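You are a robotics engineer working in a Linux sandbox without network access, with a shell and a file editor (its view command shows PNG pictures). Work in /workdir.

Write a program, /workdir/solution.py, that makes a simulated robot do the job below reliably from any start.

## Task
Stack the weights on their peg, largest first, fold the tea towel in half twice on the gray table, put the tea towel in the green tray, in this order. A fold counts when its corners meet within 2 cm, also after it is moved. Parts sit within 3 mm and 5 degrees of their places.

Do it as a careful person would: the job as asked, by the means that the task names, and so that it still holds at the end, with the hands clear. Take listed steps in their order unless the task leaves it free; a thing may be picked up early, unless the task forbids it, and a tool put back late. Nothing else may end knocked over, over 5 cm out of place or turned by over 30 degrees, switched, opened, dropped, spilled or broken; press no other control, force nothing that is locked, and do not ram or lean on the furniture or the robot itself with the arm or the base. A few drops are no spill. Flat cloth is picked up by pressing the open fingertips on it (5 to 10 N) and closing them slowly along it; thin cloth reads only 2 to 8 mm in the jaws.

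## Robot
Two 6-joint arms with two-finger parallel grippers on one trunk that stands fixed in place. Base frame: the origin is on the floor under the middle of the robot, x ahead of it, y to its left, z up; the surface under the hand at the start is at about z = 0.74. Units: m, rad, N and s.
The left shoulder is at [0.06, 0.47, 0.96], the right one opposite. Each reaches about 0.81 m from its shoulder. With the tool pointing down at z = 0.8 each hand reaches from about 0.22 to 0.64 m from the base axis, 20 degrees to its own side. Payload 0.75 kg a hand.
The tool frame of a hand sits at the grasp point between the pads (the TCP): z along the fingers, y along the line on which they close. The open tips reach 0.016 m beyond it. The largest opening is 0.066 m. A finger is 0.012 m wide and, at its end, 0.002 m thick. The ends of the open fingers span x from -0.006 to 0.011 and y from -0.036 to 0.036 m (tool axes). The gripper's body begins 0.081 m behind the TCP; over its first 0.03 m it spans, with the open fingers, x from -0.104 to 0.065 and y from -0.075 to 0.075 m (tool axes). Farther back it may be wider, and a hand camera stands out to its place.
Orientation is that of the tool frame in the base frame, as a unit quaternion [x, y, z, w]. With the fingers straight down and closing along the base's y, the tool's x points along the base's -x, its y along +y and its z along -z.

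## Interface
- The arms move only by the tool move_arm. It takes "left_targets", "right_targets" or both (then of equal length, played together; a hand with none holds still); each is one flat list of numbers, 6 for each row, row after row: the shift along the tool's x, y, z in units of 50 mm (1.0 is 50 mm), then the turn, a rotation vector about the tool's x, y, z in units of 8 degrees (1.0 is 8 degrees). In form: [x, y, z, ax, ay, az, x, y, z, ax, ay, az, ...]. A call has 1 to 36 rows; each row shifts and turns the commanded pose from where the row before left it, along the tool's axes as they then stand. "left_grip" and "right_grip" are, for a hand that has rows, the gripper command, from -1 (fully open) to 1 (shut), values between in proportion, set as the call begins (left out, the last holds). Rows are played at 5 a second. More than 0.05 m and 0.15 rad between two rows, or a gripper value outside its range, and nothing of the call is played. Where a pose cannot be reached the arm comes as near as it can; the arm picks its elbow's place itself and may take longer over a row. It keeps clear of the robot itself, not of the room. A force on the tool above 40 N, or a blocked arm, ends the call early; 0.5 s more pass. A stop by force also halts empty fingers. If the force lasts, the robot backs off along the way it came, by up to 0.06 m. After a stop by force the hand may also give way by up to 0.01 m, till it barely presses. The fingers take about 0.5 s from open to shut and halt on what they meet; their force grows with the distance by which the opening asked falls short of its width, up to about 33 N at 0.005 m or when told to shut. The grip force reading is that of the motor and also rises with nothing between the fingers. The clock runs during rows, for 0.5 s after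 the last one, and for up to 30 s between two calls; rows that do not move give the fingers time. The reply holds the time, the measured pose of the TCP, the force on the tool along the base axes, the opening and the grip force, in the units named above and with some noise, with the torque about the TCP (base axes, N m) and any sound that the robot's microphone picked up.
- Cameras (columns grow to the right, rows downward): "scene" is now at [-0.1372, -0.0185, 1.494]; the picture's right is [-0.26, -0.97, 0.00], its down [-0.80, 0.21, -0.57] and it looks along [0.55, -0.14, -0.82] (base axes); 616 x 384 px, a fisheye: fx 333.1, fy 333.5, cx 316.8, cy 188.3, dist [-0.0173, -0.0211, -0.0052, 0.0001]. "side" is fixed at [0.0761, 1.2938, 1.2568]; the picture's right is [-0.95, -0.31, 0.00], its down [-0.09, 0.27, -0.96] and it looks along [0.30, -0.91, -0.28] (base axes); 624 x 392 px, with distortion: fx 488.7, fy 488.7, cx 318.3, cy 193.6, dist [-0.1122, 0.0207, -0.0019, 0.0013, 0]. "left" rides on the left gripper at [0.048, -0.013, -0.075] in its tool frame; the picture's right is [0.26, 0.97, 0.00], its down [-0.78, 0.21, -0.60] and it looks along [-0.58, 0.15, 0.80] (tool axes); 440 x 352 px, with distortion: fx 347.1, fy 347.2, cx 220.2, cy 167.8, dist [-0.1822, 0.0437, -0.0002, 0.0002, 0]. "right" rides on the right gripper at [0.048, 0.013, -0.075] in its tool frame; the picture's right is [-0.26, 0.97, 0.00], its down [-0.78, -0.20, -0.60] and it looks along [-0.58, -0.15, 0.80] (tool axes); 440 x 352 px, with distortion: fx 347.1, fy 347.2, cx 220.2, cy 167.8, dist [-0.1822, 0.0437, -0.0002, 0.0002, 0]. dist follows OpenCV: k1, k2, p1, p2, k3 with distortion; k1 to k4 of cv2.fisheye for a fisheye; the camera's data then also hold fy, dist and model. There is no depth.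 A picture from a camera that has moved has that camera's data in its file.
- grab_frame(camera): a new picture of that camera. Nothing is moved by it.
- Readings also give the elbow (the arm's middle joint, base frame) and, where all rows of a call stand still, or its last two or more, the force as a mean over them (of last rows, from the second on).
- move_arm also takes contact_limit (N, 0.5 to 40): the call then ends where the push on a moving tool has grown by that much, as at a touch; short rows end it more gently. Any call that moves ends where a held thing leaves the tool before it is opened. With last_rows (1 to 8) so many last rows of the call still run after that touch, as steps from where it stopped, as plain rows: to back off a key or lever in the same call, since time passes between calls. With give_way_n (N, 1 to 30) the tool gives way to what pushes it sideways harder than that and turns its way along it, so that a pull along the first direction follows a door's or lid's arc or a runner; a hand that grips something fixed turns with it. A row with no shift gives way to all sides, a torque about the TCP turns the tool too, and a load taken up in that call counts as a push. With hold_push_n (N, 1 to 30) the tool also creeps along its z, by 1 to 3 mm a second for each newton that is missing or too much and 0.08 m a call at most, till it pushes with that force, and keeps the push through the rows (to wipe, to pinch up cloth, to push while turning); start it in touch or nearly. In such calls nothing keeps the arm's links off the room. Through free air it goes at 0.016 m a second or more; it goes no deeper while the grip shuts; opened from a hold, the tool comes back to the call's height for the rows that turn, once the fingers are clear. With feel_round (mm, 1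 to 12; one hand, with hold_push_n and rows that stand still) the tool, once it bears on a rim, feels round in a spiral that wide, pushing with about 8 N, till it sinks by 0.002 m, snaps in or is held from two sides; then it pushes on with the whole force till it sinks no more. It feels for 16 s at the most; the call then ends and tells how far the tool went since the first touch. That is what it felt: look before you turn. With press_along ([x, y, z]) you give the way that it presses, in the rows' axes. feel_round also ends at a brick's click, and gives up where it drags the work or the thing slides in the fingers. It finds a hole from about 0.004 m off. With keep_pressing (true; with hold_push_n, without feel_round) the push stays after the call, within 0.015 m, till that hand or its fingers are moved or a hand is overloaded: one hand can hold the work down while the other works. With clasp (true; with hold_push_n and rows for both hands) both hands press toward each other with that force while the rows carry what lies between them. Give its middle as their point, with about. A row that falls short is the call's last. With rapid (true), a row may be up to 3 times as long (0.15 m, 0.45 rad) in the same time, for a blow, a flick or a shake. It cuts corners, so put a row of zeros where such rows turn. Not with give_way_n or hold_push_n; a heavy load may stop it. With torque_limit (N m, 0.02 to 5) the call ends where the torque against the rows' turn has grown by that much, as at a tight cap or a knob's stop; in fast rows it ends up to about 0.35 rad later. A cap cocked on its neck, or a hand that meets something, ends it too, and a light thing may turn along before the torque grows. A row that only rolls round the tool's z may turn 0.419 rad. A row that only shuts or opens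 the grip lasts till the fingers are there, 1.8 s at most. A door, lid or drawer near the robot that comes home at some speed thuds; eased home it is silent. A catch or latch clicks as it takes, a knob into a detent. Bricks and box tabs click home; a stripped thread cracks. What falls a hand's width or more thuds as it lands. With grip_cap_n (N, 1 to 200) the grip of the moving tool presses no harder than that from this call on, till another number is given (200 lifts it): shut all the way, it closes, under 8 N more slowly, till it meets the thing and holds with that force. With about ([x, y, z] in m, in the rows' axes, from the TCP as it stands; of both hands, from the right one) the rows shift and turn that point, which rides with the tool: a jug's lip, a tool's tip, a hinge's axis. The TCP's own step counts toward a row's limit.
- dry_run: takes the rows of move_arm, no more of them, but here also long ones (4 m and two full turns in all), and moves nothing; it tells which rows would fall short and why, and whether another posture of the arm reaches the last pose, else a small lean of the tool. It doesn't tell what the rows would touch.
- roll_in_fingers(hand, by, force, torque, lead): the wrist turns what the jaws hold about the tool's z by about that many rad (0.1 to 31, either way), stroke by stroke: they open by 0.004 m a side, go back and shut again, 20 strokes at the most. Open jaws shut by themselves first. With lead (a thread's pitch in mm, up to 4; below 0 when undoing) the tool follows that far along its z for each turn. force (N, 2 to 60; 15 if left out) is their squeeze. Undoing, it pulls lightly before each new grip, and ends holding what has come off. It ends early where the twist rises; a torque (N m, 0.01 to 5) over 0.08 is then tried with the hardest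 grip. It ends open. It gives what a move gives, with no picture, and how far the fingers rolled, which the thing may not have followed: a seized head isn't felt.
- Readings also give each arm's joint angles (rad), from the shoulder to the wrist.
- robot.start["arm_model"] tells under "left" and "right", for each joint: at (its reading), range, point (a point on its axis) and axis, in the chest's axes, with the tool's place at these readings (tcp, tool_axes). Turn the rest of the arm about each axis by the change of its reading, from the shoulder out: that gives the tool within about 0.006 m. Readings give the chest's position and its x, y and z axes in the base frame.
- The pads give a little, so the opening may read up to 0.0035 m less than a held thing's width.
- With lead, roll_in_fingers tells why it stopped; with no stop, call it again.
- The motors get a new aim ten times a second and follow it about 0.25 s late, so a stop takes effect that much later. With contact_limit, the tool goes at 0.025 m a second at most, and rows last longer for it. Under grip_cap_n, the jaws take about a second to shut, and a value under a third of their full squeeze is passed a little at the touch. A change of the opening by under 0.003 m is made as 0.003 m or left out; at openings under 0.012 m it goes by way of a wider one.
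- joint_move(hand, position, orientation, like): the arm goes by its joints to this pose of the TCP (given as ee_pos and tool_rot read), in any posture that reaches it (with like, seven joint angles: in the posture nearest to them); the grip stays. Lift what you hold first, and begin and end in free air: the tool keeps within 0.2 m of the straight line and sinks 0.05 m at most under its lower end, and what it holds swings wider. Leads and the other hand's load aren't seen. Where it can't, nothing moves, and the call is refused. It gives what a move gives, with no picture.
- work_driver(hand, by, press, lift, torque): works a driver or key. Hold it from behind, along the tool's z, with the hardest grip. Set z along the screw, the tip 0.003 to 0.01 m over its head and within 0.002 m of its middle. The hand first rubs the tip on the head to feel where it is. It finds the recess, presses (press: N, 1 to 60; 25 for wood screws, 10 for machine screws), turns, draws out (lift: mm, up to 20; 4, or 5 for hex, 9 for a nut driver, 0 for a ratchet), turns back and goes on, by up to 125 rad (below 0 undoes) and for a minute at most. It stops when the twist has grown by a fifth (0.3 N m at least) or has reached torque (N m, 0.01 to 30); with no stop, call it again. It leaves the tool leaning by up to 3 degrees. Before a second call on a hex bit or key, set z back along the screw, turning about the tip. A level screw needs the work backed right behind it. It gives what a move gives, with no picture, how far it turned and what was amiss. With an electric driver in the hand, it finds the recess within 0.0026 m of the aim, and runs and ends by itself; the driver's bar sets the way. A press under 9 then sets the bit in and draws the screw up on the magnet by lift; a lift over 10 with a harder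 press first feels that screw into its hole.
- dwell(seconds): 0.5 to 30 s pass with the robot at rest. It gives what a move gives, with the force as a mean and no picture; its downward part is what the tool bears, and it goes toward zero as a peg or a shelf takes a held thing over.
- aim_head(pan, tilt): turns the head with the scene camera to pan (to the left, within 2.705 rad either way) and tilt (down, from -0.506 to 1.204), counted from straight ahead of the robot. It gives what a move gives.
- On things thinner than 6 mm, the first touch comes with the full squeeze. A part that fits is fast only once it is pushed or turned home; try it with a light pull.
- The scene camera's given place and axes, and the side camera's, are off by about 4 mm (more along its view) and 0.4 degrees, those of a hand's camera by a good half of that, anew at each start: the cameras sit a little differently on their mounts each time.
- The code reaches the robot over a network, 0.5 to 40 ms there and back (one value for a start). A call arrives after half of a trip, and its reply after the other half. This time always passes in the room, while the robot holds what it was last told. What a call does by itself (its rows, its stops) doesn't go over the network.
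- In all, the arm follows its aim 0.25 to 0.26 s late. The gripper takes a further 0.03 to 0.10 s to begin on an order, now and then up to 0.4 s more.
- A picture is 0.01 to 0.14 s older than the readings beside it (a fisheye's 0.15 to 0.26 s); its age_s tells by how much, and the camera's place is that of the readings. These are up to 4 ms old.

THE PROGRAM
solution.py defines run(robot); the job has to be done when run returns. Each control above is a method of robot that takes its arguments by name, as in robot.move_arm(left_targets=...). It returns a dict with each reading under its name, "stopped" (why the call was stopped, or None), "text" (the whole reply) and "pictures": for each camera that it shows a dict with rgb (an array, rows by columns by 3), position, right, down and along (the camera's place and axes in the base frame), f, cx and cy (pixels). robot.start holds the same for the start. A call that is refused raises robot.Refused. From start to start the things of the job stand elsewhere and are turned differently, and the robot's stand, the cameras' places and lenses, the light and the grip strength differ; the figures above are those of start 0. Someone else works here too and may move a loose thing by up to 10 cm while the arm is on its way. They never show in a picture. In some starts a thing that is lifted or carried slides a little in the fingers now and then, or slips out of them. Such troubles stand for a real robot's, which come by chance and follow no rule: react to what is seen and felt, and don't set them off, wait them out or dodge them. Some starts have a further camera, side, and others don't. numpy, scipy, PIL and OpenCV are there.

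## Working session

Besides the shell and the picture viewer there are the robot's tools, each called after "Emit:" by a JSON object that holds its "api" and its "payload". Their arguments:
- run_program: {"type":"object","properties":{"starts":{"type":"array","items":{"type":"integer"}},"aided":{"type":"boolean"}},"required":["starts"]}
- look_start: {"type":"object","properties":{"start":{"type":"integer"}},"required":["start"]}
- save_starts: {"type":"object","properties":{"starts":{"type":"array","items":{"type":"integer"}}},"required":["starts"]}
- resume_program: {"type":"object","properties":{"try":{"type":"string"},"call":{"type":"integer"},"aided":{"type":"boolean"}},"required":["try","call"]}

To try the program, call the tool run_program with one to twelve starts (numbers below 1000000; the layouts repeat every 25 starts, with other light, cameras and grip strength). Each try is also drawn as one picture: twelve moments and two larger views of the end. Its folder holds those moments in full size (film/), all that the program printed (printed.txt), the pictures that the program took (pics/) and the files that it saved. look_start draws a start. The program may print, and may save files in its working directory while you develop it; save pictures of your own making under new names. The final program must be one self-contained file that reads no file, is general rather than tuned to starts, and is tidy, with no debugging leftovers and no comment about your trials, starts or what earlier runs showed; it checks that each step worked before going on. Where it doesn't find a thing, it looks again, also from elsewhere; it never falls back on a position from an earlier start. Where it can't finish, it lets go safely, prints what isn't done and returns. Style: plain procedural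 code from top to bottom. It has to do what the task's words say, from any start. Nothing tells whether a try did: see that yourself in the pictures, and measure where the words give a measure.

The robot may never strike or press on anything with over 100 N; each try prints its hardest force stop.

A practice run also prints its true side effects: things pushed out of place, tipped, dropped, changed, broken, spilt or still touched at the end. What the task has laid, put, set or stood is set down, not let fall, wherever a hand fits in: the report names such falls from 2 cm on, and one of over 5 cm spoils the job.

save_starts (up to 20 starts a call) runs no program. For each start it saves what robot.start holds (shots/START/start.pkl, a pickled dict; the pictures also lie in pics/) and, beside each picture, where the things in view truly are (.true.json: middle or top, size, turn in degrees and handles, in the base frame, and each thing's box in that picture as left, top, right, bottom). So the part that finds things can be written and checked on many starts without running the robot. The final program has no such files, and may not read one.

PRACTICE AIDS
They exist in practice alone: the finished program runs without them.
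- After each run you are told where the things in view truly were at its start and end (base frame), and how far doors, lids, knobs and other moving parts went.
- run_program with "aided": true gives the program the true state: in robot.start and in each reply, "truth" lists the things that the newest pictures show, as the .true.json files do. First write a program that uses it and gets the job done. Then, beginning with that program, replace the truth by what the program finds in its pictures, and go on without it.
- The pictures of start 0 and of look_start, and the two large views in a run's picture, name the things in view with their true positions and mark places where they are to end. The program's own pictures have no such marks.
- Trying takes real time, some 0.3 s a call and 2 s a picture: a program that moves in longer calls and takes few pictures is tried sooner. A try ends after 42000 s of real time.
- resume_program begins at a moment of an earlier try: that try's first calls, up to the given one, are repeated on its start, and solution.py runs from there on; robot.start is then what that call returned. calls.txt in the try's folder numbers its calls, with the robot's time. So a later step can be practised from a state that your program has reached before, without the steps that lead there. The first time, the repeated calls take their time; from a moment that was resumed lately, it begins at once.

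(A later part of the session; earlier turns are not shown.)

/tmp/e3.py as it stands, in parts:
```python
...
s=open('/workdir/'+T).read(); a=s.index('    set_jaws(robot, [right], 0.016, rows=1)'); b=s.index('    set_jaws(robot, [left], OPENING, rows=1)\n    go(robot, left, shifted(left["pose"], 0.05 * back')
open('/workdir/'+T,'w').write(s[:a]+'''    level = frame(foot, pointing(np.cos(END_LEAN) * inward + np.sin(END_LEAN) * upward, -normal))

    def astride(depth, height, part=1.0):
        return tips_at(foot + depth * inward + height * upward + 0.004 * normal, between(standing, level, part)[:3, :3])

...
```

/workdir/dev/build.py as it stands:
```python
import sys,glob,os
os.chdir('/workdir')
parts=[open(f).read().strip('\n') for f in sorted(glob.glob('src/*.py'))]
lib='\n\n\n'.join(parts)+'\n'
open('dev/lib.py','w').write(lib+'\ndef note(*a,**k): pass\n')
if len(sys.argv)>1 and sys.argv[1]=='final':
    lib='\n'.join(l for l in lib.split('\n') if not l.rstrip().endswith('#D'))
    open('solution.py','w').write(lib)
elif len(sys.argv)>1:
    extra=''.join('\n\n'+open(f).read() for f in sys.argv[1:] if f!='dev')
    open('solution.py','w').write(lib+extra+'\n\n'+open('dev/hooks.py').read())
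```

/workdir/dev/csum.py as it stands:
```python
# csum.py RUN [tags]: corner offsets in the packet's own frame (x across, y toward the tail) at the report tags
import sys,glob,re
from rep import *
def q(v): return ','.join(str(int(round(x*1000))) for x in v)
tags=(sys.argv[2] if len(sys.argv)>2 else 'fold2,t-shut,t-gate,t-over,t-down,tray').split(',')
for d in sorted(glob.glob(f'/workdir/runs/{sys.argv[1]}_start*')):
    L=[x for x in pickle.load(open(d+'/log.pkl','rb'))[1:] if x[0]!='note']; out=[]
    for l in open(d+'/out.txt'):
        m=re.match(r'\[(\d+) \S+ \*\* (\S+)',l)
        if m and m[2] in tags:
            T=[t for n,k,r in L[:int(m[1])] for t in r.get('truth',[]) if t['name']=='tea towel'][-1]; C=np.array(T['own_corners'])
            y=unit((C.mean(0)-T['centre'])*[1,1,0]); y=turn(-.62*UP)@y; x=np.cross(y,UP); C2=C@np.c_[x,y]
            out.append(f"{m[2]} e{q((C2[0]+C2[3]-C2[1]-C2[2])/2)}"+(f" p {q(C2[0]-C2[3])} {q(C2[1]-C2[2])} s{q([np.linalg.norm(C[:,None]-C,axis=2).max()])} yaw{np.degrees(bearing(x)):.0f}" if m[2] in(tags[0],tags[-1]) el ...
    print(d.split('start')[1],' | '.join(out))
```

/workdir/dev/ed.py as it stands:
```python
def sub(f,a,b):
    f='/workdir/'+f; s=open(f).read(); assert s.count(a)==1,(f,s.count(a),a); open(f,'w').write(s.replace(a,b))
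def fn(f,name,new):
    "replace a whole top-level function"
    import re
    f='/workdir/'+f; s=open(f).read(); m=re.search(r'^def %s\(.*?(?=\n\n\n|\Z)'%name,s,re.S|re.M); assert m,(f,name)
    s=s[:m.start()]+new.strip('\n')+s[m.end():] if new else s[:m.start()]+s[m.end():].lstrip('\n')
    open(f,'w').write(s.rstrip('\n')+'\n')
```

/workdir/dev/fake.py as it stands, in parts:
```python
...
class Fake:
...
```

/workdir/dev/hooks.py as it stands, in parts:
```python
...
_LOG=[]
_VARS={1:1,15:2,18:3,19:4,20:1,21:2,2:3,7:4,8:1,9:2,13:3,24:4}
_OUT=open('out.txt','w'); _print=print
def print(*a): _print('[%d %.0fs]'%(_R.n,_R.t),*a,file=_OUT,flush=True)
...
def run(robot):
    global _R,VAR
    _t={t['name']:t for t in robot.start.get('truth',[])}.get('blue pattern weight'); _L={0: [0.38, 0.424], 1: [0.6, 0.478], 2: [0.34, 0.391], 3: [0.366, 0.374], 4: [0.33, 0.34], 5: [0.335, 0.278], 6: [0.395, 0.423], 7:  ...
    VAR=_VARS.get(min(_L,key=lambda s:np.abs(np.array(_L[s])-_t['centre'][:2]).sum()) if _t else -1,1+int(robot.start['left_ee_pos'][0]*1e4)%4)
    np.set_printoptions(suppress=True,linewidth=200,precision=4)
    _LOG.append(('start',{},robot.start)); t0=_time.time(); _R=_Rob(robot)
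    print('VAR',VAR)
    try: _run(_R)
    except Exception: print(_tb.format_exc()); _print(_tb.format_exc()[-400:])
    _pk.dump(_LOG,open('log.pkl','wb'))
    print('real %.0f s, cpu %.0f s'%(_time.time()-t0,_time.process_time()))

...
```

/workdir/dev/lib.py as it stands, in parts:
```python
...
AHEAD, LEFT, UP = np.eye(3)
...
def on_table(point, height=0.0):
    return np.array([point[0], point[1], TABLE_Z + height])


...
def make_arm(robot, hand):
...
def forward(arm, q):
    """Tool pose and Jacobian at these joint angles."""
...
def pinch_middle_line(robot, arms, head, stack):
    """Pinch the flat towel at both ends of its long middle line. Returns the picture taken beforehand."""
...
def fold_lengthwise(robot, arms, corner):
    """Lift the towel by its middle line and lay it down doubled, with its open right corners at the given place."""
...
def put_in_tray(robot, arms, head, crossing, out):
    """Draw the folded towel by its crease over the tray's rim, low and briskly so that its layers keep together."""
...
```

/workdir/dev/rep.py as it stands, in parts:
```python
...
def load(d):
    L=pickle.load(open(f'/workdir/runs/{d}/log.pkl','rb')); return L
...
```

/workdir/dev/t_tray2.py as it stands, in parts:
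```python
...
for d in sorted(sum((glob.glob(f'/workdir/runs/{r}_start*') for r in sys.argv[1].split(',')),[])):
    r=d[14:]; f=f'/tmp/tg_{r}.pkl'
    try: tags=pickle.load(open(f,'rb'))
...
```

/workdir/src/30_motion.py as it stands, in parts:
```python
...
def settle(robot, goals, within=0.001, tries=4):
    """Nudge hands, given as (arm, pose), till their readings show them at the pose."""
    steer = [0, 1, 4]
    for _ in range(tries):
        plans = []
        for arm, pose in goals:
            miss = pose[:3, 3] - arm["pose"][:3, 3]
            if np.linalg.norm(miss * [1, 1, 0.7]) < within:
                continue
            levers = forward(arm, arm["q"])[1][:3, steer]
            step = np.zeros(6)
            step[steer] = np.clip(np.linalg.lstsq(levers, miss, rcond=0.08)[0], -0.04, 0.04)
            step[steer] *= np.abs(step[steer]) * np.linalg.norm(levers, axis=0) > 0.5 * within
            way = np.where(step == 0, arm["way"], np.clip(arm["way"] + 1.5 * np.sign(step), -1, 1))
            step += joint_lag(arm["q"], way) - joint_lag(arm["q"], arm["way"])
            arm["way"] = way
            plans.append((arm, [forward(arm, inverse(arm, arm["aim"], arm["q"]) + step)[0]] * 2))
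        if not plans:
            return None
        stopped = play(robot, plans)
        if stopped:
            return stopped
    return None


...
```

```bash
cd /workdir/dev; python3 - <<'E'
from kn import *
import glob
for f in sorted(glob.glob('/tmp/tg_03*')):
    tags=pickle.load(open(f,'rb'))
    if 'tray' not in tags: continue
    sv=lambda a,st:(lambda s:float(round(s[2]/s[0],3)))(np.linalg.svd(forward(a,a['q'])[1][:3,st])[1])
    print(f[8:-4],[[sv(tags[t]['arms'][1],st) for st in([0,1,4],[0,1,3],[0,1,2])] for t in('down','t-ready')])
E
```

```text
030_start26 [[0.342, 0.022, 0.258], [0.069, 0.145, 0.318]]
030_start27 [[0.345, 0.014, 0.278], [0.154, 0.233, 0.365]]
030_start32 [[0.336, 0.007, 0.238], [0.082, 0.179, 0.346]]
030_start33 [[0.344, 0.026, 0.277], [0.059, 0.208, 0.366]]
030_start34 [[0.356, 0.02, 0.284], [0.105, 0.244, 0.373]]
030_start38 [[0.346, 0.011, 0.275], [0.186, 0.233, 0.365]]
030_start40 [[0.331, 0.022, 0.248], [0.029, 0.132, 0.328]]
030_start43 [[0.33, 0.024, 0.238], [0.04, 0.18, 0.359]]
030_start44 [[0.342, 0.02, 0.253], [0.107, 0.232, 0.369]]
030_start45 [[0.345, 0.021, 0.276], [0.089, 0.22, 0.366]]
030_start46 [[0.336, 0.02, 0.23], [0.066, 0.202, 0.364]]
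```

```bash
cd /workdir/dev; python3 - <<'E'
from ed import *
M='src/30_motion.py'
sub(M,'''    steer = [0, 1, 4]
    for _ in range(tries):''','''    for _ in range(tries):''')
sub(M,'''            levers = forward(arm, arm["q"])[1][:3, steer]
            step = np.zeros(6)
            step[steer] = np.clip(np.linalg.lstsq(levers, miss, rcond=0.08)[0], -0.04, 0.04)
            step[steer] *= np.abs(step[steer]) * np.linalg.norm(levers, axis=0) > 0.5 * within
''','''            levers, step = forward(arm, arm["q"])[1][:3], np.zeros(6)
            steer = max([0, 1, 4], [0, 1, 3], key=lambda joints: abs(np.linalg.det(levers[:, joints])))
            step[steer] = np.clip(np.linalg.lstsq(levers[:, steer], miss, rcond=0.06)[0], -0.04, 0.04)
            step *= np.abs(step) * np.linalg.norm(levers, axis=0) > 0.5 * within
''')
sub('dev/hooks.py',"_VARS={1:1,15:2,18:3,19:4,20:1,21:2,2:3,7:4,8:1,9:2,13:3,24:4}","_VARS={0:1,5:2,10:3,24:1,15:1,11:2,22:2,9:1,6:3,3:1,12:2,14:3}")
sub('dev/hooks.py',"1+int(robot.start['left_ee_pos'][0]*1e4)%4","1")
E
cd ..; python3 dev/build.py; cd dev; cat > t_fk2.py <<'E'
from fake import *
import copy
for r in sys.argv[1:]:
    tags=pickle.load(open(f'/tmp/tg_{r}.pkl','rb')); L=load(r); cal=[x for n,k,x in L if n=='note' and k=='cal'][-1]
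    for V in (1,2):
        lib.VAR=V; lib.report=lambda rob,arms,tag,*a:print('  ',tag,rob.n,round(rob.t)); lib.print=lambda *a:0
        rob=Fake(L[0][2]); arms=[make_arm(rob,h) for h in('left','right')]
        def sc(t): p=dict(tags[t]['scene']); p.pop('pose'); rob.scene=p
        sc('flat'); lib.pinch_middle_line(rob,arms,cal['head'],np.array([[1,1,1.]]))
        lib.fold_lengthwise(rob,arms,on_table([.265,-.17]))
        sc('tray'); cr=tags['fold2']['C'].mean(0)+[.04,-.04,0]
        fc,ft=lib.find_crossing,lib.find_tray; tr=ft(tags['flat']['scene'])
        lib.find_crossing=lambda p,n,*a:n; lib.stripe_way=lambda p,c,w:w; lib.find_tray=lambda p,b=None:tr if b is None or V==1 else dict(b,middle=b['middle']+[.03,-.03,0])
        try: lib.put_in_tray(rob,arms,cal['head'],cr,-LEFT)
        except Trouble as e: print(e)
        lib.find_crossing,lib.find_tray=fc,ft
E
python3 t_fk2.py 030_start40 | tr '\n' ' '; cd ..; python3 dev/build.py dev
```

```text
   flat 1 4    pinch 8 14    hang 10 20    fold1 11 24    nudged 22 49    t-ready 37 66    t-in 38 72    t-shut 42 76    t-end 43 79    t-high 44 82    t-down 46 86    tray 49 92    flat 1 4    pinch 8 14    hang 10 20    fold1 11 24    nudged 22 49    t-ready 37 66    t-in 38 72    t-shut 42 76    t-end 43 79    t-high 45 89    t-down 47 93    tray 50 99 the towel does not lie within the tray 
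```

Emit:
{"api": "run_program", "payload": {"starts": [25,30,35,74,65,36,47,59,31,28,37,39], "aided": true}}

```text
start 25: the program ran to its end; ended at 446 s after 357 calls; force stops 0; side effects: none; picture: runs/031_start25/film.png
truly, at the start (base frame, m): peg stand middle [0.592, 0.283, 0.795], turned -162.0 degrees; blue pattern weight middle [0.38, 0.424, 0.756], turned 70.0 degrees; orange pattern weight middle [0.428, 0.293, 0.756], turned 91.0 degrees; purple pattern weight middle [0.286, 0.287, 0.754], turned -162.0 degrees; yellow pattern weight middle [0.531, 0.411, 0.756], turned -64.0 degrees; red pattern weight middle [0.619, 0.416, 0.747], turned -62.0 degrees; tea towel middle [0.482, -0.017, 0.741], its own corners [[0.321, 0.213, 0.741], [0.322, -0.23, 0.741], [0.637, -0.24, 0.742], [0.637, 0.203, 0.741]], 100% lying open; gray table top [0.632, -0.18, 0.74], turned 90.0 degrees; linen tray top [0.487, -0.432, 0.744], turned -101.0 degrees; weights board middle [0.442, 0.338, 0.744], turned 91.0 degrees
truly, at the end (base frame, m): peg stand middle [0.57, 0.283, 0.795], turned -162.0 degrees; blue pattern weight middle [0.569, 0.283, 0.768], turned 74.0 degrees; orange pattern weight middle [0.57, 0.283, 0.782], turned 105.0 degrees; purple pattern weight middle [0.57, 0.283, 0.796], turned -18.0 degrees; yellow pattern weight middle [0.571, 0.283, 0.81], turned -76.0 degrees; red pattern weight middle [0.57, 0.283, 0.824], turned -89.0 degrees; tea towel middle [0.491, -0.455, 0.749], its own corners [[0.422, -0.344, 0.745], [0.428, -0.346, 0.747], [0.418, -0.339, 0.749], [0.42, -0.361, 0.745]], 26% lying open; gray table top [0.632, -0.18, 0.74], turned 90.0 degrees; linen tray top [0.487, -0.432, 0.744], turned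 -101.0 degrees; green tray middle [0.487, -0.432, 0.755], turned -101.0 degrees

start 30: the program ran to its end; ended at 460 s after 365 calls; force stops 0; side effects: none; picture: runs/031_start30/film.png
truly, at the start (base frame, m): peg stand middle [0.636, 0.272, 0.795], turned -80.0 degrees; blue pattern weight middle [0.335, 0.278, 0.753], turned -98.0 degrees; orange pattern weight middle [0.522, 0.19, 0.754], turned 65.0 degrees; purple pattern weight middle [0.47, 0.297, 0.756], turned 167.0 degrees; yellow pattern weight middle [0.568, 0.359, 0.756], turned -22.0 degrees; red pattern weight middle [0.376, 0.19, 0.752], turned -35.0 degrees; tea towel middle [0.521, -0.053, 0.741], its own corners [[0.359, 0.177, 0.741], [0.361, -0.267, 0.741], [0.677, -0.276, 0.742], [0.675, 0.167, 0.741]], 100% lying open; gray table top [0.682, -0.23, 0.74], turned 90.0 degrees; linen tray top [0.599, -0.489, 0.744], turned -84.0 degrees
truly, at the end (base frame, m): peg stand middle [0.633, 0.274, 0.795], turned -80.0 degrees; blue pattern weight middle [0.633, 0.274, 0.768], turned 28.0 degrees; orange pattern weight middle [0.633, 0.274, 0.782], turned 103.0 degrees; purple pattern weight middle [0.632, 0.275, 0.796], turned -125.0 degrees; yellow pattern weight middle [0.632, 0.274, 0.81], turned -28.0 degrees; red pattern weight middle [0.632, 0.274, 0.824], turned 15.0 degrees; tea towel middle [0.607, -0.515, 0.75], its own corners [[0.5, -0.44, 0.745], [0.506, -0.439, 0.748], [0.494, -0.444, 0.751], [0.504, -0.454, 0.745]], 26% lying open; gray table top [0.682, -0.23, 0.74], turned 90.0 degrees; linen tray top [0.599, -0.489, 0.744], turned -84.0 degrees

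start 35: the program ran to its end; ended at 471 s after 375 calls; force stops 0; side effects: none; picture: runs/031_start35/film.png
truly, at the start (base frame, m): peg stand middle [0.617, 0.24, 0.792], turned -57.0 degrees; blue pattern weight middle [0.453, 0.34, 0.756], turned 21.0 degrees; orange pattern weight middle [0.441, 0.24, 0.754], turned 91.0 degrees; purple pattern weight middle [0.294, 0.302, 0.754], turned 67.0 degrees; yellow pattern weight middle [0.615, 0.379, 0.752], turned -8.0 degrees; red pattern weight middle [0.538, 0.448, 0.753], turned -175.0 degrees; tea towel middle [0.471, -0.003, 0.741], its own corners [[0.309, 0.227, 0.741], [0.312, -0.216, 0.741], [0.627, -0.226, 0.742], [0.625, 0.218, 0.741]], 100% lying open; gray table top [0.632, -0.18, 0.74], turned 90.0 degrees; linen tray top [0.613, -0.431, 0.744], turned -102.0 degrees; weights board middle [0.451, 0.343, 0.744], turned 92.0 degrees
truly, at the end (base frame, m): peg stand middle [0.59, 0.273, 0.795], turned -56.0 degrees; blue pattern weight middle [0.589, 0.273, 0.768], turned 18.0 degrees; orange pattern weight middle [0.589, 0.274, 0.782], turned -18.0 degrees; purple pattern weight middle [0.59, 0.274, 0.796], turned -139.0 degrees; yellow pattern weight middle [0.59, 0.274, 0.81], turned -27.0 degrees; red pattern weight middle [0.591, 0.273, 0.824], turned -105.0 degrees; tea towel middle [0.624, -0.437, 0.749], its own corners [[0.575, -0.309, 0.745], [0.571, -0.327, 0.749], [0.561, -0.322, 0.751], [0.574, -0.325, 0.745]], 26% lying open; gray table top [0.632, -0.18, 0.74], turned 90.0 degrees; linen tray top [0.613, -0.431, 0.744], turned -102.0 degrees; weights board middle [0.451, 0.343, 0.744], turned 92.0 degrees

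start 74: the program ran to its end; ended at 781 s after 538 calls; force stops 0; side effects: none; picture: runs/031_start74/film.png
truly, at the start (base frame, m): peg stand middle [0.591, 0.308, 0.795], turned 87.0 degrees; blue pattern weight middle [0.3, 0.292, 0.756], turned 16.0 degrees; orange pattern weight middle [0.465, 0.177, 0.756], turned 170.0 degrees; purple pattern weight middle [0.366, 0.218, 0.756], turned 107.0 degrees; yellow pattern weight middle [0.292, 0.182, 0.755], turned -12.0 degrees; red pattern weight middle [0.578, 0.192, 0.756], turned 101.0 degrees; tea towel middle [0.466, -0.12, 0.741], its own corners [[0.304, 0.11, 0.741], [0.306, -0.333, 0.741], [0.622, -0.343, 0.742], [0.62, 0.1, 0.741]], 100% lying open; gray table top [0.632, -0.28, 0.74], turned 90.0 degrees; linen tray top [0.553, -0.553, 0.744], turned -90.0 degrees; weights board middle [0.447, 0.244, 0.744], turned 89.0 degrees
truly, at the end (base frame, m): peg stand middle [0.575, 0.307, 0.795], turned 87.0 degrees; blue pattern weight middle [0.575, 0.307, 0.768], turned 88.0 degrees; orange pattern weight middle [0.575, 0.306, 0.782], turned -172.0 degrees; purple pattern weight middle [0.575, 0.307, 0.796], turned 129.0 degrees; yellow pattern weight middle [0.575, 0.307, 0.81], turned 140.0 degrees; red pattern weight middle [0.575, 0.307, 0.824], turned 102.0 degrees; tea towel middle [0.551, -0.574, 0.749], its own corners [[0.453, -0.482, 0.745], [0.462, -0.484, 0.748], [0.449, -0.492, 0.751], [0.455, -0.498, 0.745]], 26% lying open; gray table top [0.632, -0.28, 0.74], turned 90.0 degrees; linen tray top [0.553, -0.553, 0.744], turned -90.0 degrees; green tray middle [0.553, -0.553, 0.755], turned -90.0 degrees

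start 65: the program ran to its end; ended at 494 s after 382 calls; force stops 0; side effects: none; picture: runs/031_start65/film.png
truly, at the start (base frame, m): peg stand middle [0.54, 0.232, 0.793], turned 91.0 degrees; blue pattern weight middle [0.32, 0.391, 0.756], turned 89.0 degrees; orange pattern weight middle [0.369, 0.316, 0.756], turned 165.0 degrees; purple pattern weight middle [0.29, 0.321, 0.756], turned 108.0 degrees; yellow pattern weight middle [0.407, 0.428, 0.756], turned -141.0 degrees; red pattern weight middle [0.301, 0.257, 0.756], turned 171.0 degrees; tea towel middle [0.421, -0.003, 0.741], its own corners [[0.259, 0.227, 0.741], [0.261, -0.217, 0.741], [0.577, -0.226, 0.742], [0.575, 0.217, 0.741]], 100% lying open; gray table top [0.582, -0.18, 0.74], turned 90.0 degrees; linen tray top [0.437, -0.404, 0.744], turned -102.0 degrees; weights board middle [0.419, 0.344, 0.744], turned 89.0 degrees
truly, at the end (base frame, m): peg stand middle [0.547, 0.273, 0.795], turned 93.0 degrees; blue pattern weight middle [0.548, 0.273, 0.768], turned 156.0 degrees; orange pattern weight middle [0.547, 0.272, 0.782], turned -164.0 degrees; purple pattern weight middle [0.547, 0.272, 0.796], turned -93.0 degrees; yellow pattern weight middle [0.547, 0.272, 0.81], turned -128.0 degrees; red pattern weight middle [0.547, 0.272, 0.824], turned -95.0 degrees; tea towel middle [0.44, -0.425, 0.749], its own corners [[0.365, -0.318, 0.745], [0.369, -0.321, 0.748], [0.36, -0.315, 0.75], [0.366, -0.336, 0.745]], 26% lying open; gray table top [0.582, -0.18, 0.74], turned 90.0 degrees; linen tray top [0.437, -0.404, 0.744], turned -102.0 degrees; green tray middle [0.437, -0.404, 0.755], turned -102.0 degrees; weights board middle [0.42, 0.343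, 0.744], turned 89.0 degrees

start 36: the program ran to its end; ended at 462 s after 372 calls; force stops 0; side effects: none; picture: runs/031_start36/film.png
truly, at the start (base frame, m): peg stand middle [0.39, 0.308, 0.795], turned -174.0 degrees; blue pattern weight middle [0.549, 0.372, 0.756], turned 79.0 degrees; orange pattern weight middle [0.292, 0.282, 0.753], turned 88.0 degrees; purple pattern weight middle [0.522, 0.444, 0.756], turned 96.0 degrees; yellow pattern weight middle [0.381, 0.467, 0.756], turned 126.0 degrees; red pattern weight middle [0.452, 0.431, 0.756], turned 19.0 degrees; tea towel middle [0.421, 0.047, 0.741], its own corners [[0.259, 0.277, 0.741], [0.261, -0.167, 0.741], [0.577, -0.176, 0.742], [0.575, 0.267, 0.741]], 100% lying open; gray table top [0.582, -0.13, 0.74], turned 90.0 degrees; linen tray top [0.44, -0.371, 0.744], turned -74.0 degrees; weights board middle [0.402, 0.395, 0.744], turned 90.0 degrees
truly, at the end (base frame, m): peg stand middle [0.387, 0.333, 0.795], turned -174.0 degrees; blue pattern weight middle [0.387, 0.333, 0.768], turned 76.0 degrees; orange pattern weight middle [0.387, 0.333, 0.782], turned 130.0 degrees; purple pattern weight middle [0.387, 0.333, 0.796], turned 76.0 degrees; yellow pattern weight middle [0.386, 0.333, 0.81], turned 49.0 degrees; red pattern weight middle [0.386, 0.333, 0.824], turned 10.0 degrees; tea towel middle [0.449, -0.386, 0.748], its own corners [[0.335, -0.305, 0.745], [0.346, -0.306, 0.748], [0.343, -0.31, 0.75], [0.37, -0.301, 0.745]], 27% lying open; gray table top [0.582, -0.13, 0.74], turned 90.0 degrees; linen tray top [0.44, -0.371, 0.744], turned -74.0 degrees; weights board middle [0.402, 0.395, 0.744], turned 90.0 degrees; green tray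 middle [0.44, -0.371, 0.755], turned -74.0 degrees

start 47: the program ran to its end; ended at 437 s after 343 calls; force stops 0; side effects: none; picture: runs/031_start47/film.png
truly, at the start (base frame, m): peg stand middle [0.6, 0.307, 0.795], turned -117.0 degrees; blue pattern weight middle [0.387, 0.432, 0.756], turned 123.0 degrees; orange pattern weight middle [0.487, 0.35, 0.756], turned 90.0 degrees; purple pattern weight middle [0.354, 0.337, 0.756], turned -51.0 degrees; yellow pattern weight middle [0.498, 0.414, 0.756], turned 54.0 degrees; red pattern weight middle [0.605, 0.471, 0.756], turned 175.0 degrees; tea towel middle [0.521, 0.047, 0.741], its own corners [[0.359, 0.277, 0.741], [0.362, -0.166, 0.741], [0.677, -0.175, 0.742], [0.675, 0.268, 0.741]], 100% lying open; gray table top [0.682, -0.13, 0.74], turned 90.0 degrees; linen tray top [0.562, -0.393, 0.744], turned -106.0 degrees; weights board middle [0.502, 0.395, 0.744], turned 90.0 degrees
truly, at the end (base frame, m): peg stand middle [0.6, 0.345, 0.795], turned -117.0 degrees; blue pattern weight middle [0.6, 0.344, 0.768], turned 151.0 degrees; orange pattern weight middle [0.6, 0.344, 0.782], turned 144.0 degrees; purple pattern weight middle [0.601, 0.344, 0.796], turned 12.0 degrees; yellow pattern weight middle [0.599, 0.345, 0.81], turned 39.0 degrees; red pattern weight middle [0.6, 0.346, 0.824], turned 165.0 degrees; tea towel middle [0.562, -0.411, 0.749], its own corners [[0.489, -0.298, 0.745], [0.497, -0.301, 0.748], [0.486, -0.299, 0.751], [0.489, -0.316, 0.745]], 26% lying open; gray table top [0.682, -0.13, 0.74], turned 90.0 degrees; linen tray top [0.562, -0.393, 0.744], turned -106.0 degrees; weights board middle [0.501, 0.395, 0.744], turned 90.0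 degrees

start 59: the program ran to its end; ended at 441 s after 363 calls; force stops 0; side effects: none; picture: runs/031_start59/film.png
truly, at the start (base frame, m): peg stand middle [0.317, 0.406, 0.795], turned -172.0 degrees; blue pattern weight middle [0.456, 0.31, 0.756], turned -177.0 degrees; orange pattern weight middle [0.614, 0.393, 0.753], turned 12.0 degrees; purple pattern weight middle [0.338, 0.278, 0.756], turned -174.0 degrees; yellow pattern weight middle [0.613, 0.316, 0.753], turned -90.0 degrees; red pattern weight middle [0.427, 0.252, 0.756], turned -97.0 degrees; tea towel middle [0.479, -0.013, 0.741], its own corners [[0.314, 0.214, 0.741], [0.323, -0.228, 0.741], [0.638, -0.233, 0.742], [0.63, 0.21, 0.741]], 100% lying open; gray table top [0.632, -0.18, 0.74], turned 90.0 degrees; linen tray top [0.591, -0.407, 0.744], turned -66.0 degrees; weights board middle [0.452, 0.345, 0.744], turned 90.0 degrees
truly, at the end (base frame, m): peg stand middle [0.317, 0.404, 0.795], turned -172.0 degrees; blue pattern weight middle [0.317, 0.403, 0.768], turned -126.0 degrees; orange pattern weight middle [0.317, 0.404, 0.782], turned -4.0 degrees; purple pattern weight middle [0.317, 0.404, 0.796], turned -111.0 degrees; yellow pattern weight middle [0.317, 0.404, 0.81], turned -135.0 degrees; red pattern weight middle [0.317, 0.404, 0.824], turned -72.0 degrees; tea towel middle [0.601, -0.429, 0.75], its own corners [[0.483, -0.37, 0.745], [0.486, -0.381, 0.748], [0.476, -0.386, 0.751], [0.488, -0.385, 0.745]], 26% lying open; gray table top [0.632, -0.18, 0.74], turned 90.0 degrees; linen tray top [0.591, -0.407, 0.744], turned -66.0 degrees; weights board middle [0.452, 0.345, 0.744], turned 90.0 degrees

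start 31: the program ran to its end; ended at 456 s after 371 calls; force stops 0; side effects: none; picture: runs/031_start31/film.png
truly, at the start (base frame, m): peg stand middle [0.615, 0.306, 0.792], turned -143.0 degrees; blue pattern weight middle [0.396, 0.423, 0.756], turned 66.0 degrees; orange pattern weight middle [0.461, 0.315, 0.756], turned -173.0 degrees; purple pattern weight middle [0.288, 0.399, 0.754], turned 76.0 degrees; yellow pattern weight middle [0.573, 0.448, 0.756], turned -101.0 degrees; red pattern weight middle [0.506, 0.415, 0.756], turned -159.0 degrees; tea towel middle [0.471, 0.047, 0.741], its own corners [[0.309, 0.277, 0.741], [0.311, -0.167, 0.741], [0.627, -0.176, 0.742], [0.625, 0.267, 0.741]], 100% lying open; gray table top [0.632, -0.13, 0.74], turned 90.0 degrees; linen tray top [0.578, -0.355, 0.744], turned -109.0 degrees
truly, at the end (base frame, m): peg stand middle [0.58, 0.326, 0.795], turned -145.0 degrees; blue pattern weight middle [0.579, 0.325, 0.768], turned 76.0 degrees; orange pattern weight middle [0.579, 0.325, 0.782], turned -160.0 degrees; purple pattern weight middle [0.58, 0.325, 0.796], turned -140.0 degrees; yellow pattern weight middle [0.579, 0.326, 0.81], turned -114.0 degrees; red pattern weight middle [0.579, 0.325, 0.824], turned -160.0 degrees; tea towel middle [0.588, -0.37, 0.75], its own corners [[0.511, -0.259, 0.746], [0.518, -0.266, 0.749], [0.514, -0.264, 0.751], [0.512, -0.271, 0.745]], 26% lying open; gray table top [0.632, -0.13, 0.74], turned 90.0 degrees; linen tray top [0.578, -0.355, 0.744], turned -109.0 degrees; weights board middle [0.444, 0.391, 0.744], turned 91.0 degrees

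start 28: the program ran to its end; ended at 467 s after 376 calls; force stops 0; side effects: none; picture: runs/031_start28/film.png
truly, at the start (base frame, m): peg stand middle [0.63, 0.335, 0.794], turned -138.0 degrees; blue pattern weight middle [0.366, 0.374, 0.756], turned 94.0 degrees; orange pattern weight middle [0.479, 0.32, 0.756], turned -124.0 degrees; purple pattern weight middle [0.404, 0.264, 0.756], turned 148.0 degrees; yellow pattern weight middle [0.306, 0.295, 0.752], turned -94.0 degrees; red pattern weight middle [0.443, 0.414, 0.756], turned 167.0 degrees; tea towel middle [0.441, -0.005, 0.741], its own corners [[0.273, 0.22, 0.741], [0.288, -0.223, 0.741], [0.603, -0.223, 0.742], [0.589, 0.22, 0.741]], 100% lying open; gray table top [0.632, -0.18, 0.74], turned 90.0 degrees; linen tray top [0.568, -0.406, 0.744], turned -78.0 degrees; weights board middle [0.469, 0.336, 0.744], turned 94.0 degrees
truly, at the end (base frame, m): peg stand middle [0.596, 0.333, 0.795], turned -139.0 degrees; blue pattern weight middle [0.596, 0.333, 0.768], turned 132.0 degrees; orange pattern weight middle [0.596, 0.332, 0.782], turned -128.0 degrees; purple pattern weight middle [0.596, 0.333, 0.796], turned 165.0 degrees; yellow pattern weight middle [0.596, 0.332, 0.81], turned 58.0 degrees; red pattern weight middle [0.596, 0.334, 0.824], turned 155.0 degrees; tea towel middle [0.574, -0.417, 0.75], its own corners [[0.455, -0.362, 0.745], [0.495, -0.351, 0.748], [0.456, -0.361, 0.747], [0.464, -0.373, 0.745]], 26% lying open; gray table top [0.632, -0.18, 0.74], turned 90.0 degrees; linen tray top [0.568, -0.406, 0.744], turned -78.0 degrees

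start 37: the program ran to its end; ended at 518 s after 430 calls; force stops 0; side effects: none; picture: runs/031_start37/film.png
truly, at the start (base frame, m): peg stand middle [0.652, 0.342, 0.793], turned 28.0 degrees; blue pattern weight middle [0.345, 0.386, 0.756], turned -30.0 degrees; orange pattern weight middle [0.475, 0.317, 0.756], turned -153.0 degrees; purple pattern weight middle [0.536, 0.41, 0.756], turned -98.0 degrees; yellow pattern weight middle [0.332, 0.3, 0.755], turned -79.0 degrees; red pattern weight middle [0.411, 0.282, 0.752], turned 14.0 degrees; tea towel middle [0.521, 0.047, 0.741], its own corners [[0.359, 0.277, 0.741], [0.362, -0.166, 0.741], [0.677, -0.175, 0.742], [0.675, 0.268, 0.741]], 100% lying open; gray table top [0.682, -0.13, 0.74], turned 90.0 degrees; linen tray top [0.616, -0.373, 0.744], turned -103.0 degrees; weights board middle [0.483, 0.393, 0.744], turned 92.0 degrees
truly, at the end (base frame, m): peg stand middle [0.612, 0.343, 0.795], turned 29.0 degrees; blue pattern weight middle [0.612, 0.343, 0.768], turned 25.0 degrees; orange pattern weight middle [0.612, 0.343, 0.782], turned -146.0 degrees; purple pattern weight middle [0.611, 0.342, 0.796], turned -94.0 degrees; yellow pattern weight middle [0.611, 0.344, 0.81], turned 62.0 degrees; red pattern weight middle [0.611, 0.343, 0.824], turned 74.0 degrees; tea towel middle [0.627, -0.396, 0.751], its own corners [[0.577, -0.255, 0.745], [0.577, -0.442, 0.747], [0.564, -0.277, 0.749], [0.573, -0.271, 0.745]], 27% lying open; gray table top [0.682, -0.13, 0.74], turned 90.0 degrees; linen tray top [0.616, -0.373, 0.744], turned -103.0 degrees; weights board middle [0.483, 0.393, 0.744], turned 92.0 degrees

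start 39: the program ran to its end; ended at 459 s after 368 calls; force stops 0; side effects: none; picture: runs/031_start39/film.png
truly, at the start (base frame, m): peg stand middle [0.629, 0.264, 0.793], turned -1.0 degrees; blue pattern weight middle [0.313, 0.407, 0.755], turned -5.0 degrees; orange pattern weight middle [0.522, 0.409, 0.756], turned -117.0 degrees; purple pattern weight middle [0.415, 0.357, 0.756], turned -51.0 degrees; yellow pattern weight middle [0.476, 0.285, 0.756], turned -121.0 degrees; red pattern weight middle [0.619, 0.445, 0.753], turned -106.0 degrees; tea towel middle [0.471, -0.003, 0.741], its own corners [[0.309, 0.227, 0.741], [0.312, -0.216, 0.741], [0.627, -0.226, 0.742], [0.625, 0.218, 0.741]], 100% lying open; gray table top [0.632, -0.18, 0.74], turned 90.0 degrees; linen tray top [0.606, -0.42, 0.744], turned -65.0 degrees
truly, at the end (base frame, m): peg stand middle [0.597, 0.289, 0.795], turned 0.0 degrees; blue pattern weight middle [0.597, 0.289, 0.768], turned 117.0 degrees; orange pattern weight middle [0.597, 0.29, 0.782], turned -128.0 degrees; purple pattern weight middle [0.597, 0.289, 0.796], turned -44.0 degrees; yellow pattern weight middle [0.596, 0.29, 0.81], turned -132.0 degrees; red pattern weight middle [0.597, 0.289, 0.824], turned -161.0 degrees; tea towel middle [0.618, -0.42, 0.75], its own corners [[0.499, -0.353, 0.745], [0.509, -0.364, 0.749], [0.501, -0.368, 0.751], [0.504, -0.368, 0.745]], 26% lying open; gray table top [0.632, -0.18, 0.74], turned 90.0 degrees; linen tray top [0.606, -0.42, 0.744], turned -65.0 degrees
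```

```bash
cd /workdir/dev; grep -h VAR ../runs/031_start*/out.txt | awk '{print $4}' | tr '\n' ' '; echo; python3 csum.py 031 fold2,t-shut,t-end,t-high,tray | cut -c1-220; for s in 25 28 30 31 35 36 37 39 47 59 65 74; do echo -n "$s: "; grep -E '\*\* (hang|fold1|r-shut|t-shut)' ../runs/031_start$s/out.txt | sed -E 's/.*\*\* (hang|fold1) pairs (\S+) .*/\1 \2/; s/.*\*\* (r-shut|t-shut).* (\[[0-9., ]*\]) *$/\1 \2/' | tr '\n' ' '; grep -c stopped ../runs/031_start$s/out.txt | tr '\n' ' '; grep -E 'Not done' ../runs/031_start$s/out.txt; echo; done
```

```text
1 1 2 3 3 2 2 3 2 1 1 1 
25 fold2 e-5,-9 p 1,13 8,-8 s20 yaw-1 | t-shut e-5,-8 | t-end e-1,-9 | t-high e-5,-9 | tray e-2,-10 p 1,17 10,-6 s22 yaw-3
28 fold2 e-40,0 p -7,9 20,-8 s54 yaw-8 | t-shut e-39,0 | t-end e-18,1 | t-high e-19,2 | tray e-19,-3 p -3,14 39,-9 s42 yaw27
30 fold2 e-7,-8 p 0,10 8,-7 s17 yaw-1 | t-shut e-6,-6 | t-end e-1,-5 | t-high e-3,-6 | tray e0,-6 p 1,15 13,0 s15 yaw21
31 fold2 e-6,-4 p -1,13 3,-7 s16 yaw-3 | t-shut e-6,-4 | t-end e-4,0 | t-high e-4,1 | tray e-4,0 p -1,12 4,-2 s12 yaw-0
35 fold2 e0,-3 p -1,13 8,-10 s15 yaw-1 | t-shut e0,-3 | t-end e7,9 | t-high e9,7 | tray e7,9 p -2,16 11,-3 s20 yaw-11
36 fold2 e8,-3 p -41,2 8,3 s41 yaw-4 | t-shut e10,-2 | t-end e9,3 | t-high e9,-1 | tray e9,3 p -35,6 4,3 s35 yaw16
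37 fold2 e-5,97 p 3,14 25,-163 s187 yaw11 | t-shut e-5,97 | t-end e0,95 | t-high e12,48 | tray e0,97 p 3,16 21,-164 s187 yaw-3
39 fold2 e-2,0 p -3,11 9,-2 s11 yaw-1 | t-shut e-1,0 | t-end e-1,6 | t-high e1,6 | tray e0,7 p 3,16 9,0 s16 yaw28
47 fold2 e-7,-6 p 0,13 7,-6 s17 yaw-1 | t-shut e-8,-5 | t-end e-2,-5 | t-high e-5,-6 | tray e-2,-7 p -1,18 11,-2 s18 yaw-2
59 fold2 e0,0 p 3,12 4,-11 s13 yaw-3 | t-shut e2,3 | t-end e7,3 | t-high e7,0 | tray e7,3 p 4,15 11,-1 s18 yaw32
65 fold2 e-3,-8 p -2,12 6,-11 s20 yaw-5 | t-shut e-3,-8 | t-end e1,-7 | t-high e-2,-9 | tray e1,-9 p -1,18 9,-6 s22 yaw1
74 fold2 e-9,-4 p 1,13 8,-5 s17 yaw-1 | t-shut e-7,-4 | t-end e-2,1 | t-high e-3,-1 | tray e-2,-2 p 2,16 14,5 s16 yaw13
25: hang [[-1,12,2],[-8,13,-1]] fold1 [[1,12,0],[-2,13,1]] r-shut [2.0, 2.4] t-shut [3.1] 1 
28: hang [[-21,11,0],[-40,10,-6]] fold1 [[-7,11,0],[-2,11,1]] r-shut [2.0, 2.3] t-shut [7.4] 1 
30: hang [[-84,15,3],[-2,13,0]] fold1 [[-1,10,0],[-1,11,1]] r-shut [2.2, 2.2] t-shut [6.5] 0 
31: hang [[-3,14,3],[-2,14,0]] fold1 [[-2,13,0],[-4,13,1]] r-shut [2.0, 2.0] t-shut [3.5] 1 
35: hang [[-10,12,2],[-7,14,0]] fold1 [[-3,12,0],[-2,13,1]] r-shut [1.8, 2.3] t-shut [3.0] 0 
36: hang [[-42,27,-13],[-24,7,0]] fold1 [[-39,11,0],[-7,7,0]] r-shut [2.1, 2.3] t-shut [2.9] 0 
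37: hang [[-11,12,2],[-8,13,-2]] fold1 [[1,13,0],[-3,14,1]] r-shut [2.0, 1.4] r-shut [2.0, 1.6] r-shut [2.0, 1.2] r-shut [2.0, 1.2] t-shut [5.2] 2 
39: hang [[-17,12,2],[-4,14,0]] fold1 [[-6,3,1],[-2,14,1]] r-shut [2.0, 2.4] t-shut [2.0] 0 
47: hang [[-21,12,3],[-6,13,0]] fold1 [[1,14,0],[-2,14,1]] r-shut [2.1, 2.4] t-shut [6.3] 0 
59: hang [[-5,11,3],[-3,14,0]] fold1 [[4,10,0],[-1,14,1]] r-shut [2.2, 2.2] t-shut [7.7] 0 
65: hang [[-9,14,2],[-6,13,0]] fold1 [[-4,12,-1],[-4,12,1]] r-shut [1.9, 2.3] t-shut [3.2] 1 
74: hang [[-15,13,3],[-3,13,-1]] fold1 [[1,13,0],[-4,13,1]] r-shut [2.0, 2.3] t-shut [7.2] 0 
```

```bash
cd /workdir/dev; for s in 36 28 37; do echo == $s; sed -n '/\*\* flat/,/\*\* fold2/p' ../runs/031_start$s/out.txt | grep -v box | cut -c1-170; done; python3 tags.py 031 36,30 'pinch|hang|fold1' scene,right 6 0.7
```

```text
== 36
[255 317s] ** flat pairs [[-316,10,0],[-316,9,-1]] e [-2,444,-1] spread 553 at [417,272] 0.743 1.0 [65.9, 65.9] [[416,234,740],[420,-141,740]]
[257 322s] crossing 0.39 [296.  230.5 742. ] [0. 0. 0.]
[266 335s] ** pinch pairs [[-271,6,0],[-276,7,-1]] e [-4,442,-1] spread 528 at [416,272] 0.757 0.9 [2.3, 4.4] 
[266 335s] plan 0.21800000000000008 0.23999999999999994 -0.24001182299995008 -0.18073041856022215 0.052060369707139766
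[270 342s] ** hang pairs [[-42,27,-13],[-24,7,0]] e [-2,431,15] spread 449 at [211,262] 0.951 0.15 [2.3, 1.9] [[210,230,939],[211,-149,939]]
[273 347s] ** fold1 pairs [[-39,11,0],[-7,7,0]] e [29,440,0] spread 449 at [294,274] 0.769 0.51 [2.3, 1.9] 
[282 360s] ** r-open pairs [[-41,9,0],[1,7,3]] e [28,439,-4] spread 447 at [294,268] 0.881 0.36 [2.1, 55.0] 
[286 363s] ** r-mid pairs [[-41,9,0],[1,7,2]] e [27,439,-3] spread 447 at [294,268] 0.887 0.36 [2.1, 18.1] 
[289 365s] ** r-in pairs [[-41,9,0],[1,7,3]] e [27,439,-3] spread 447 at [294,268] 0.885 0.36 [2.1, 18.1] 
[293 366s] ** r-shut pairs [[-41,9,0],[1,8,4]] e [27,438,-2] spread 447 at [294,268] 0.885 0.36 [2.1, 2.3] 
[297 375s] crossing 0.42 [282.    0.1 743. ] [  2. -32.   0.]
[299 375s] ** up pairs [[-40,8,0],[-2,14,3]] e [-2,318,-232] spread 403 at [266,45] 1.0 0.34 [65.7, 2.3] 
[299 375s] old out [4,-1000,0]
[302 378s] crossing 0.47 [ 281.9 -133.2  854.8] [ -6.   -0.1 -14. ]
[302 378s] out [25,-1000,0] held [-6,0,-14]
[306 381s] ** half pairs [[-40,8,0],[25,39,-21]] e [9,78,-90] spread 144 at [266,45] 0.85 0.28 [65.7, 2.3] 
[307 381s] crossing 0.42 [282.    0.1 743. ] [ 0. -0.  0.]
[313 386s] ** down pairs [[-40,5,0],[10,4,-11]] e [1,2,-21] spread 40 at [257,50] 0.774 0.25 [65.7, 2.3] [[2,1,11]]
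[317 391s] ** fold2 pairs [[-41,5,0],[8,2,-2]] e [8,-3,-3] spread 41 at [258,50] 0.769 0.26 [65.7, 65.9] 
== 28
[273 350s] ** flat pairs [[-316,0,0],[-315,0,-1]] e [-14,443,-1] spread 552 at [431,220] 0.743 1.0 [65.9, 65.9] [[433,183,740],[442,-190,740]]
[275 355s] crossing 0.39 [312.9 176.8 742. ] [-1. -0.  0.]
[284 367s] ** pinch pairs [[-277,2,0],[-279,1,-1]] e [-14,442,-1] spread 531 at [428,221] 0.759 0.91 [5.5, 3.1] 
[284 367s] plan 0.2320000000000001 0.24999999999999994 -0.29693684142190124 -0.17 0.04641246902559352
[288 375s] ** hang pairs [[-21,11,0],[-40,10,-6]] e [-12,442,-7] spread 454 at [218,268] 0.951 0.13 [2.3, 2.0] [[208,240,938],[213,-142,939]]
[291 379s] ** fold1 pairs [[-7,11,0],[-2,11,1]] e [20,441,-1] spread 452 at [286,276] 0.771 0.5 [2.3, 2.0] 
[300 391s] ** r-open pairs [[-7,11,0],[2,12,2]] e [31,440,-1] spread 453 at [286,270] 0.874 0.38 [2.0, 55.0] 
[304 394s] ** r-mid pairs [[-7,11,0],[2,12,2]] e [31,440,-1] spread 453 at [286,270] 0.875 0.38 [2.0, 17.9] 
[307 396s] ** r-in pairs [[-7,11,0],[2,12,2]] e [31,440,-1] spread 453 at [286,270] 0.874 0.38 [2.0, 17.9] 
[311 398s] ** r-shut pairs [[-7,11,0],[3,12,2]] e [32,440,-1] spread 453 at [286,270] 0.875 0.38 [2.0, 2.3] 
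[315 407s] crossing 0.38 [289.   -4.6 743. ] [ -1. -31.   0.]
[317 407s] ** up pairs [[-5,10,0],[-9,12,2]] e [-45,332,-214] spread 407 at [254,34] 0.999 0.34 [65.9, 2.3] 
[317 407s] old out [17,-1000,0]
[320 409s] crossing 0.51 [ 286.5 -134.9  864.6] [-15.  -1.  -8.]
[320 409s] out [65,-998,0] held [-15,-1,-8]
[324 412s] ** half pairs [[-5,10,0],[31,-2,-23]] e [-44,45,-70] spread 100 at [254,34] 0.857 0.28 [65.9, 2.3] 
[325 412s] crossing 0.39 [289.   -4.6 743. ] [ 0. -0.  0.]
[330 416s] ** down pairs [[-5,10,0],[14,-2,1]] e [-41,11,-4] spread 54 at [254,36] 0.78 0.26 [65.9, 2.3] [[1,2,10]]
[334 420s] ** fold2 pairs [[-6,10,1],[19,-11,0]] e [-39,6,-2] spread 54 at [254,36] 0.77 0.27 [65.9, 65.9] 
== 37
[279 357s] ** flat pairs [[-316,9,0],[-315,9,-1]] e [-3,443,-1] spread 553 at [517,272] 0.743 1.0 [66.0, 66.0] [[520,234,740],[519,-140,740]]
[281 362s] crossing 0.33 [399.  230.9 742. ] [0. 0. 0.]
[290 375s] ** pinch pairs [[-278,10,0],[-277,9,-1]] e [-4,444,-1] spread 533 at [515,272] 0.757 0.92 [6.0, 5.0] 
[290 375s] plan 0.28200000000000014 0.31 -0.4125268924607976 -0.21 0.004231300973190834
[294 383s] ** hang pairs [[-11,12,2],[-8,13,-2]] e [-2,442,0] spread 455 at [252,232] 0.951 0.08 [2.0, 2.0] [[255,194,937],[254,-179,939]]
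[297 387s] ** fold1 pairs [[1,13,0],[-3,14,1]] e [6,442,-1] spread 456 at [316,236] 0.769 0.51 [2.0, 2.0] 
[306 400s] ** r-open pairs [[2,13,0],[-60,25,26]] e [14,424,-13] spread 443 at [322,228] 0.883 0.36 [2.0, 55.2] 
[310 404s] ** r-mid pairs [[2,13,0],[-62,14,27]] e [10,422,-14] spread 436 at [322,228] 0.883 0.35 [2.0, 18.4] 
[313 405s] ** r-in pairs [[2,13,0],[-57,20,27]] e [15,422,-14] spread 439 at [322,228] 0.883 0.35 [2.0, 18.4] 
[317 407s] ** r-shut pairs [[2,13,0],[-55,22,25]] e [20,420,-14] spread 438 at [322,228] 0.882 0.35 [2.0, 1.4] 
[322 413s] ** r-open pairs [[2,13,0],[-60,26,25]] e [16,424,-13] spread 443 at [322,228] 0.882 0.36 [2.0, 54.6] 
[326 416s] ** r-mid pairs [[2,13,0],[-61,23,26]] e [15,423,-13] spread 441 at [322,228] 0.881 0.35 [2.0, 17.6] 
[329 418s] ** r-in pairs [[2,13,0],[-59,25,26]] e [16,423,-13] spread 442 at [322,228] 0.882 0.35 [2.0, 17.6] 
[333 419s] ** r-shut pairs [[2,13,0],[-59,22,25]] e [17,420,-13] spread 438 at [322,228] 0.881 0.35 [2.0, 1.6] 
[338 425s] ** r-open pairs [[2,13,0],[-60,27,25]] e [16,424,-13] spread 444 at [322,228] 0.88 0.36 [2.0, 54.8] 
[342 428s] ** r-mid pairs [[2,13,0],[-59,24,26]] e [15,424,-13] spread 442 at [322,228] 0.88 0.35 [2.0, 15.6] 
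[345 430s] ** r-in pairs [[2,13,0],[-58,25,26]] e [15,424,-13] spread 443 at [322,228] 0.88 0.35 [2.0, 18.6] 
[349 432s] ** r-shut pairs [[2,13,0],[-60,26,25]] e [16,424,-13] spread 443 at [322,228] 0.88 0.35 [2.0, 1.2] 
[354 437s] ** r-open pairs [[2,13,0],[-58,28,25]] e [16,424,-13] spread 445 at [322,228] 0.879 0.36 [2.0, 55.0] 
[358 440s] ** r-mid pairs [[2,13,0],[-59,27,25]] e [15,424,-13] spread 444 at [322,228] 0.878 0.36 [2.0, 18.0] 
[361 442s] ** r-in pairs [[2,13,0],[-58,26,25]] e [15,424,-13] spread 444 at [322,228] 0.878 0.36 [2.0, 18.0] 
[365 444s] ** r-shut pairs [[2,13,0],[-60,28,24]] e [16,424,-12] spread 444 at [322,228] 0.878 0.35 [2.0, 1.2] 
[369 453s] crossing 0.35 [366.  -65.8 743. ] [ 16. -20.   0.]
[371 453s] ** up pairs [[0,14,0],[15,111,-168]] e [-14,269,-130] spread 395 at [323,-31] 0.988 0.33 [66.0, 1.2] 
[371 453s] old out [-54,-999,0]
[374 456s] crossing 0.35 [ 391.7 -198.   854.8] [ -2.   -0.3 -14. ]
[374 456s] out [164,-986,0] held [-2,0,-14]
[378 459s] ** half pairs [[0,13,0],[34,-109,-42]] e [-33,121,-25] spread 189 at [323,-32] 0.835 0.3 [66.0, 1.2] 
[379 459s] crossing 0.37 [366.  -65.8 743. ] [ 0. -0.  0.]
[385 464s] ** down pairs [[1,14,0],[55,-162,-2]] e [-25,91,-3] spread 186 at [324,-29] 0.778 0.26 [66.0, 1.2] [[0,1,10]]
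[389 468s] ** fold2 pairs [[0,14,0],[57,-155,-2]] e [-24,94,-3] spread 187 at [323,-29] 0.774 0.27 [66.0, 66.0] 
12
```

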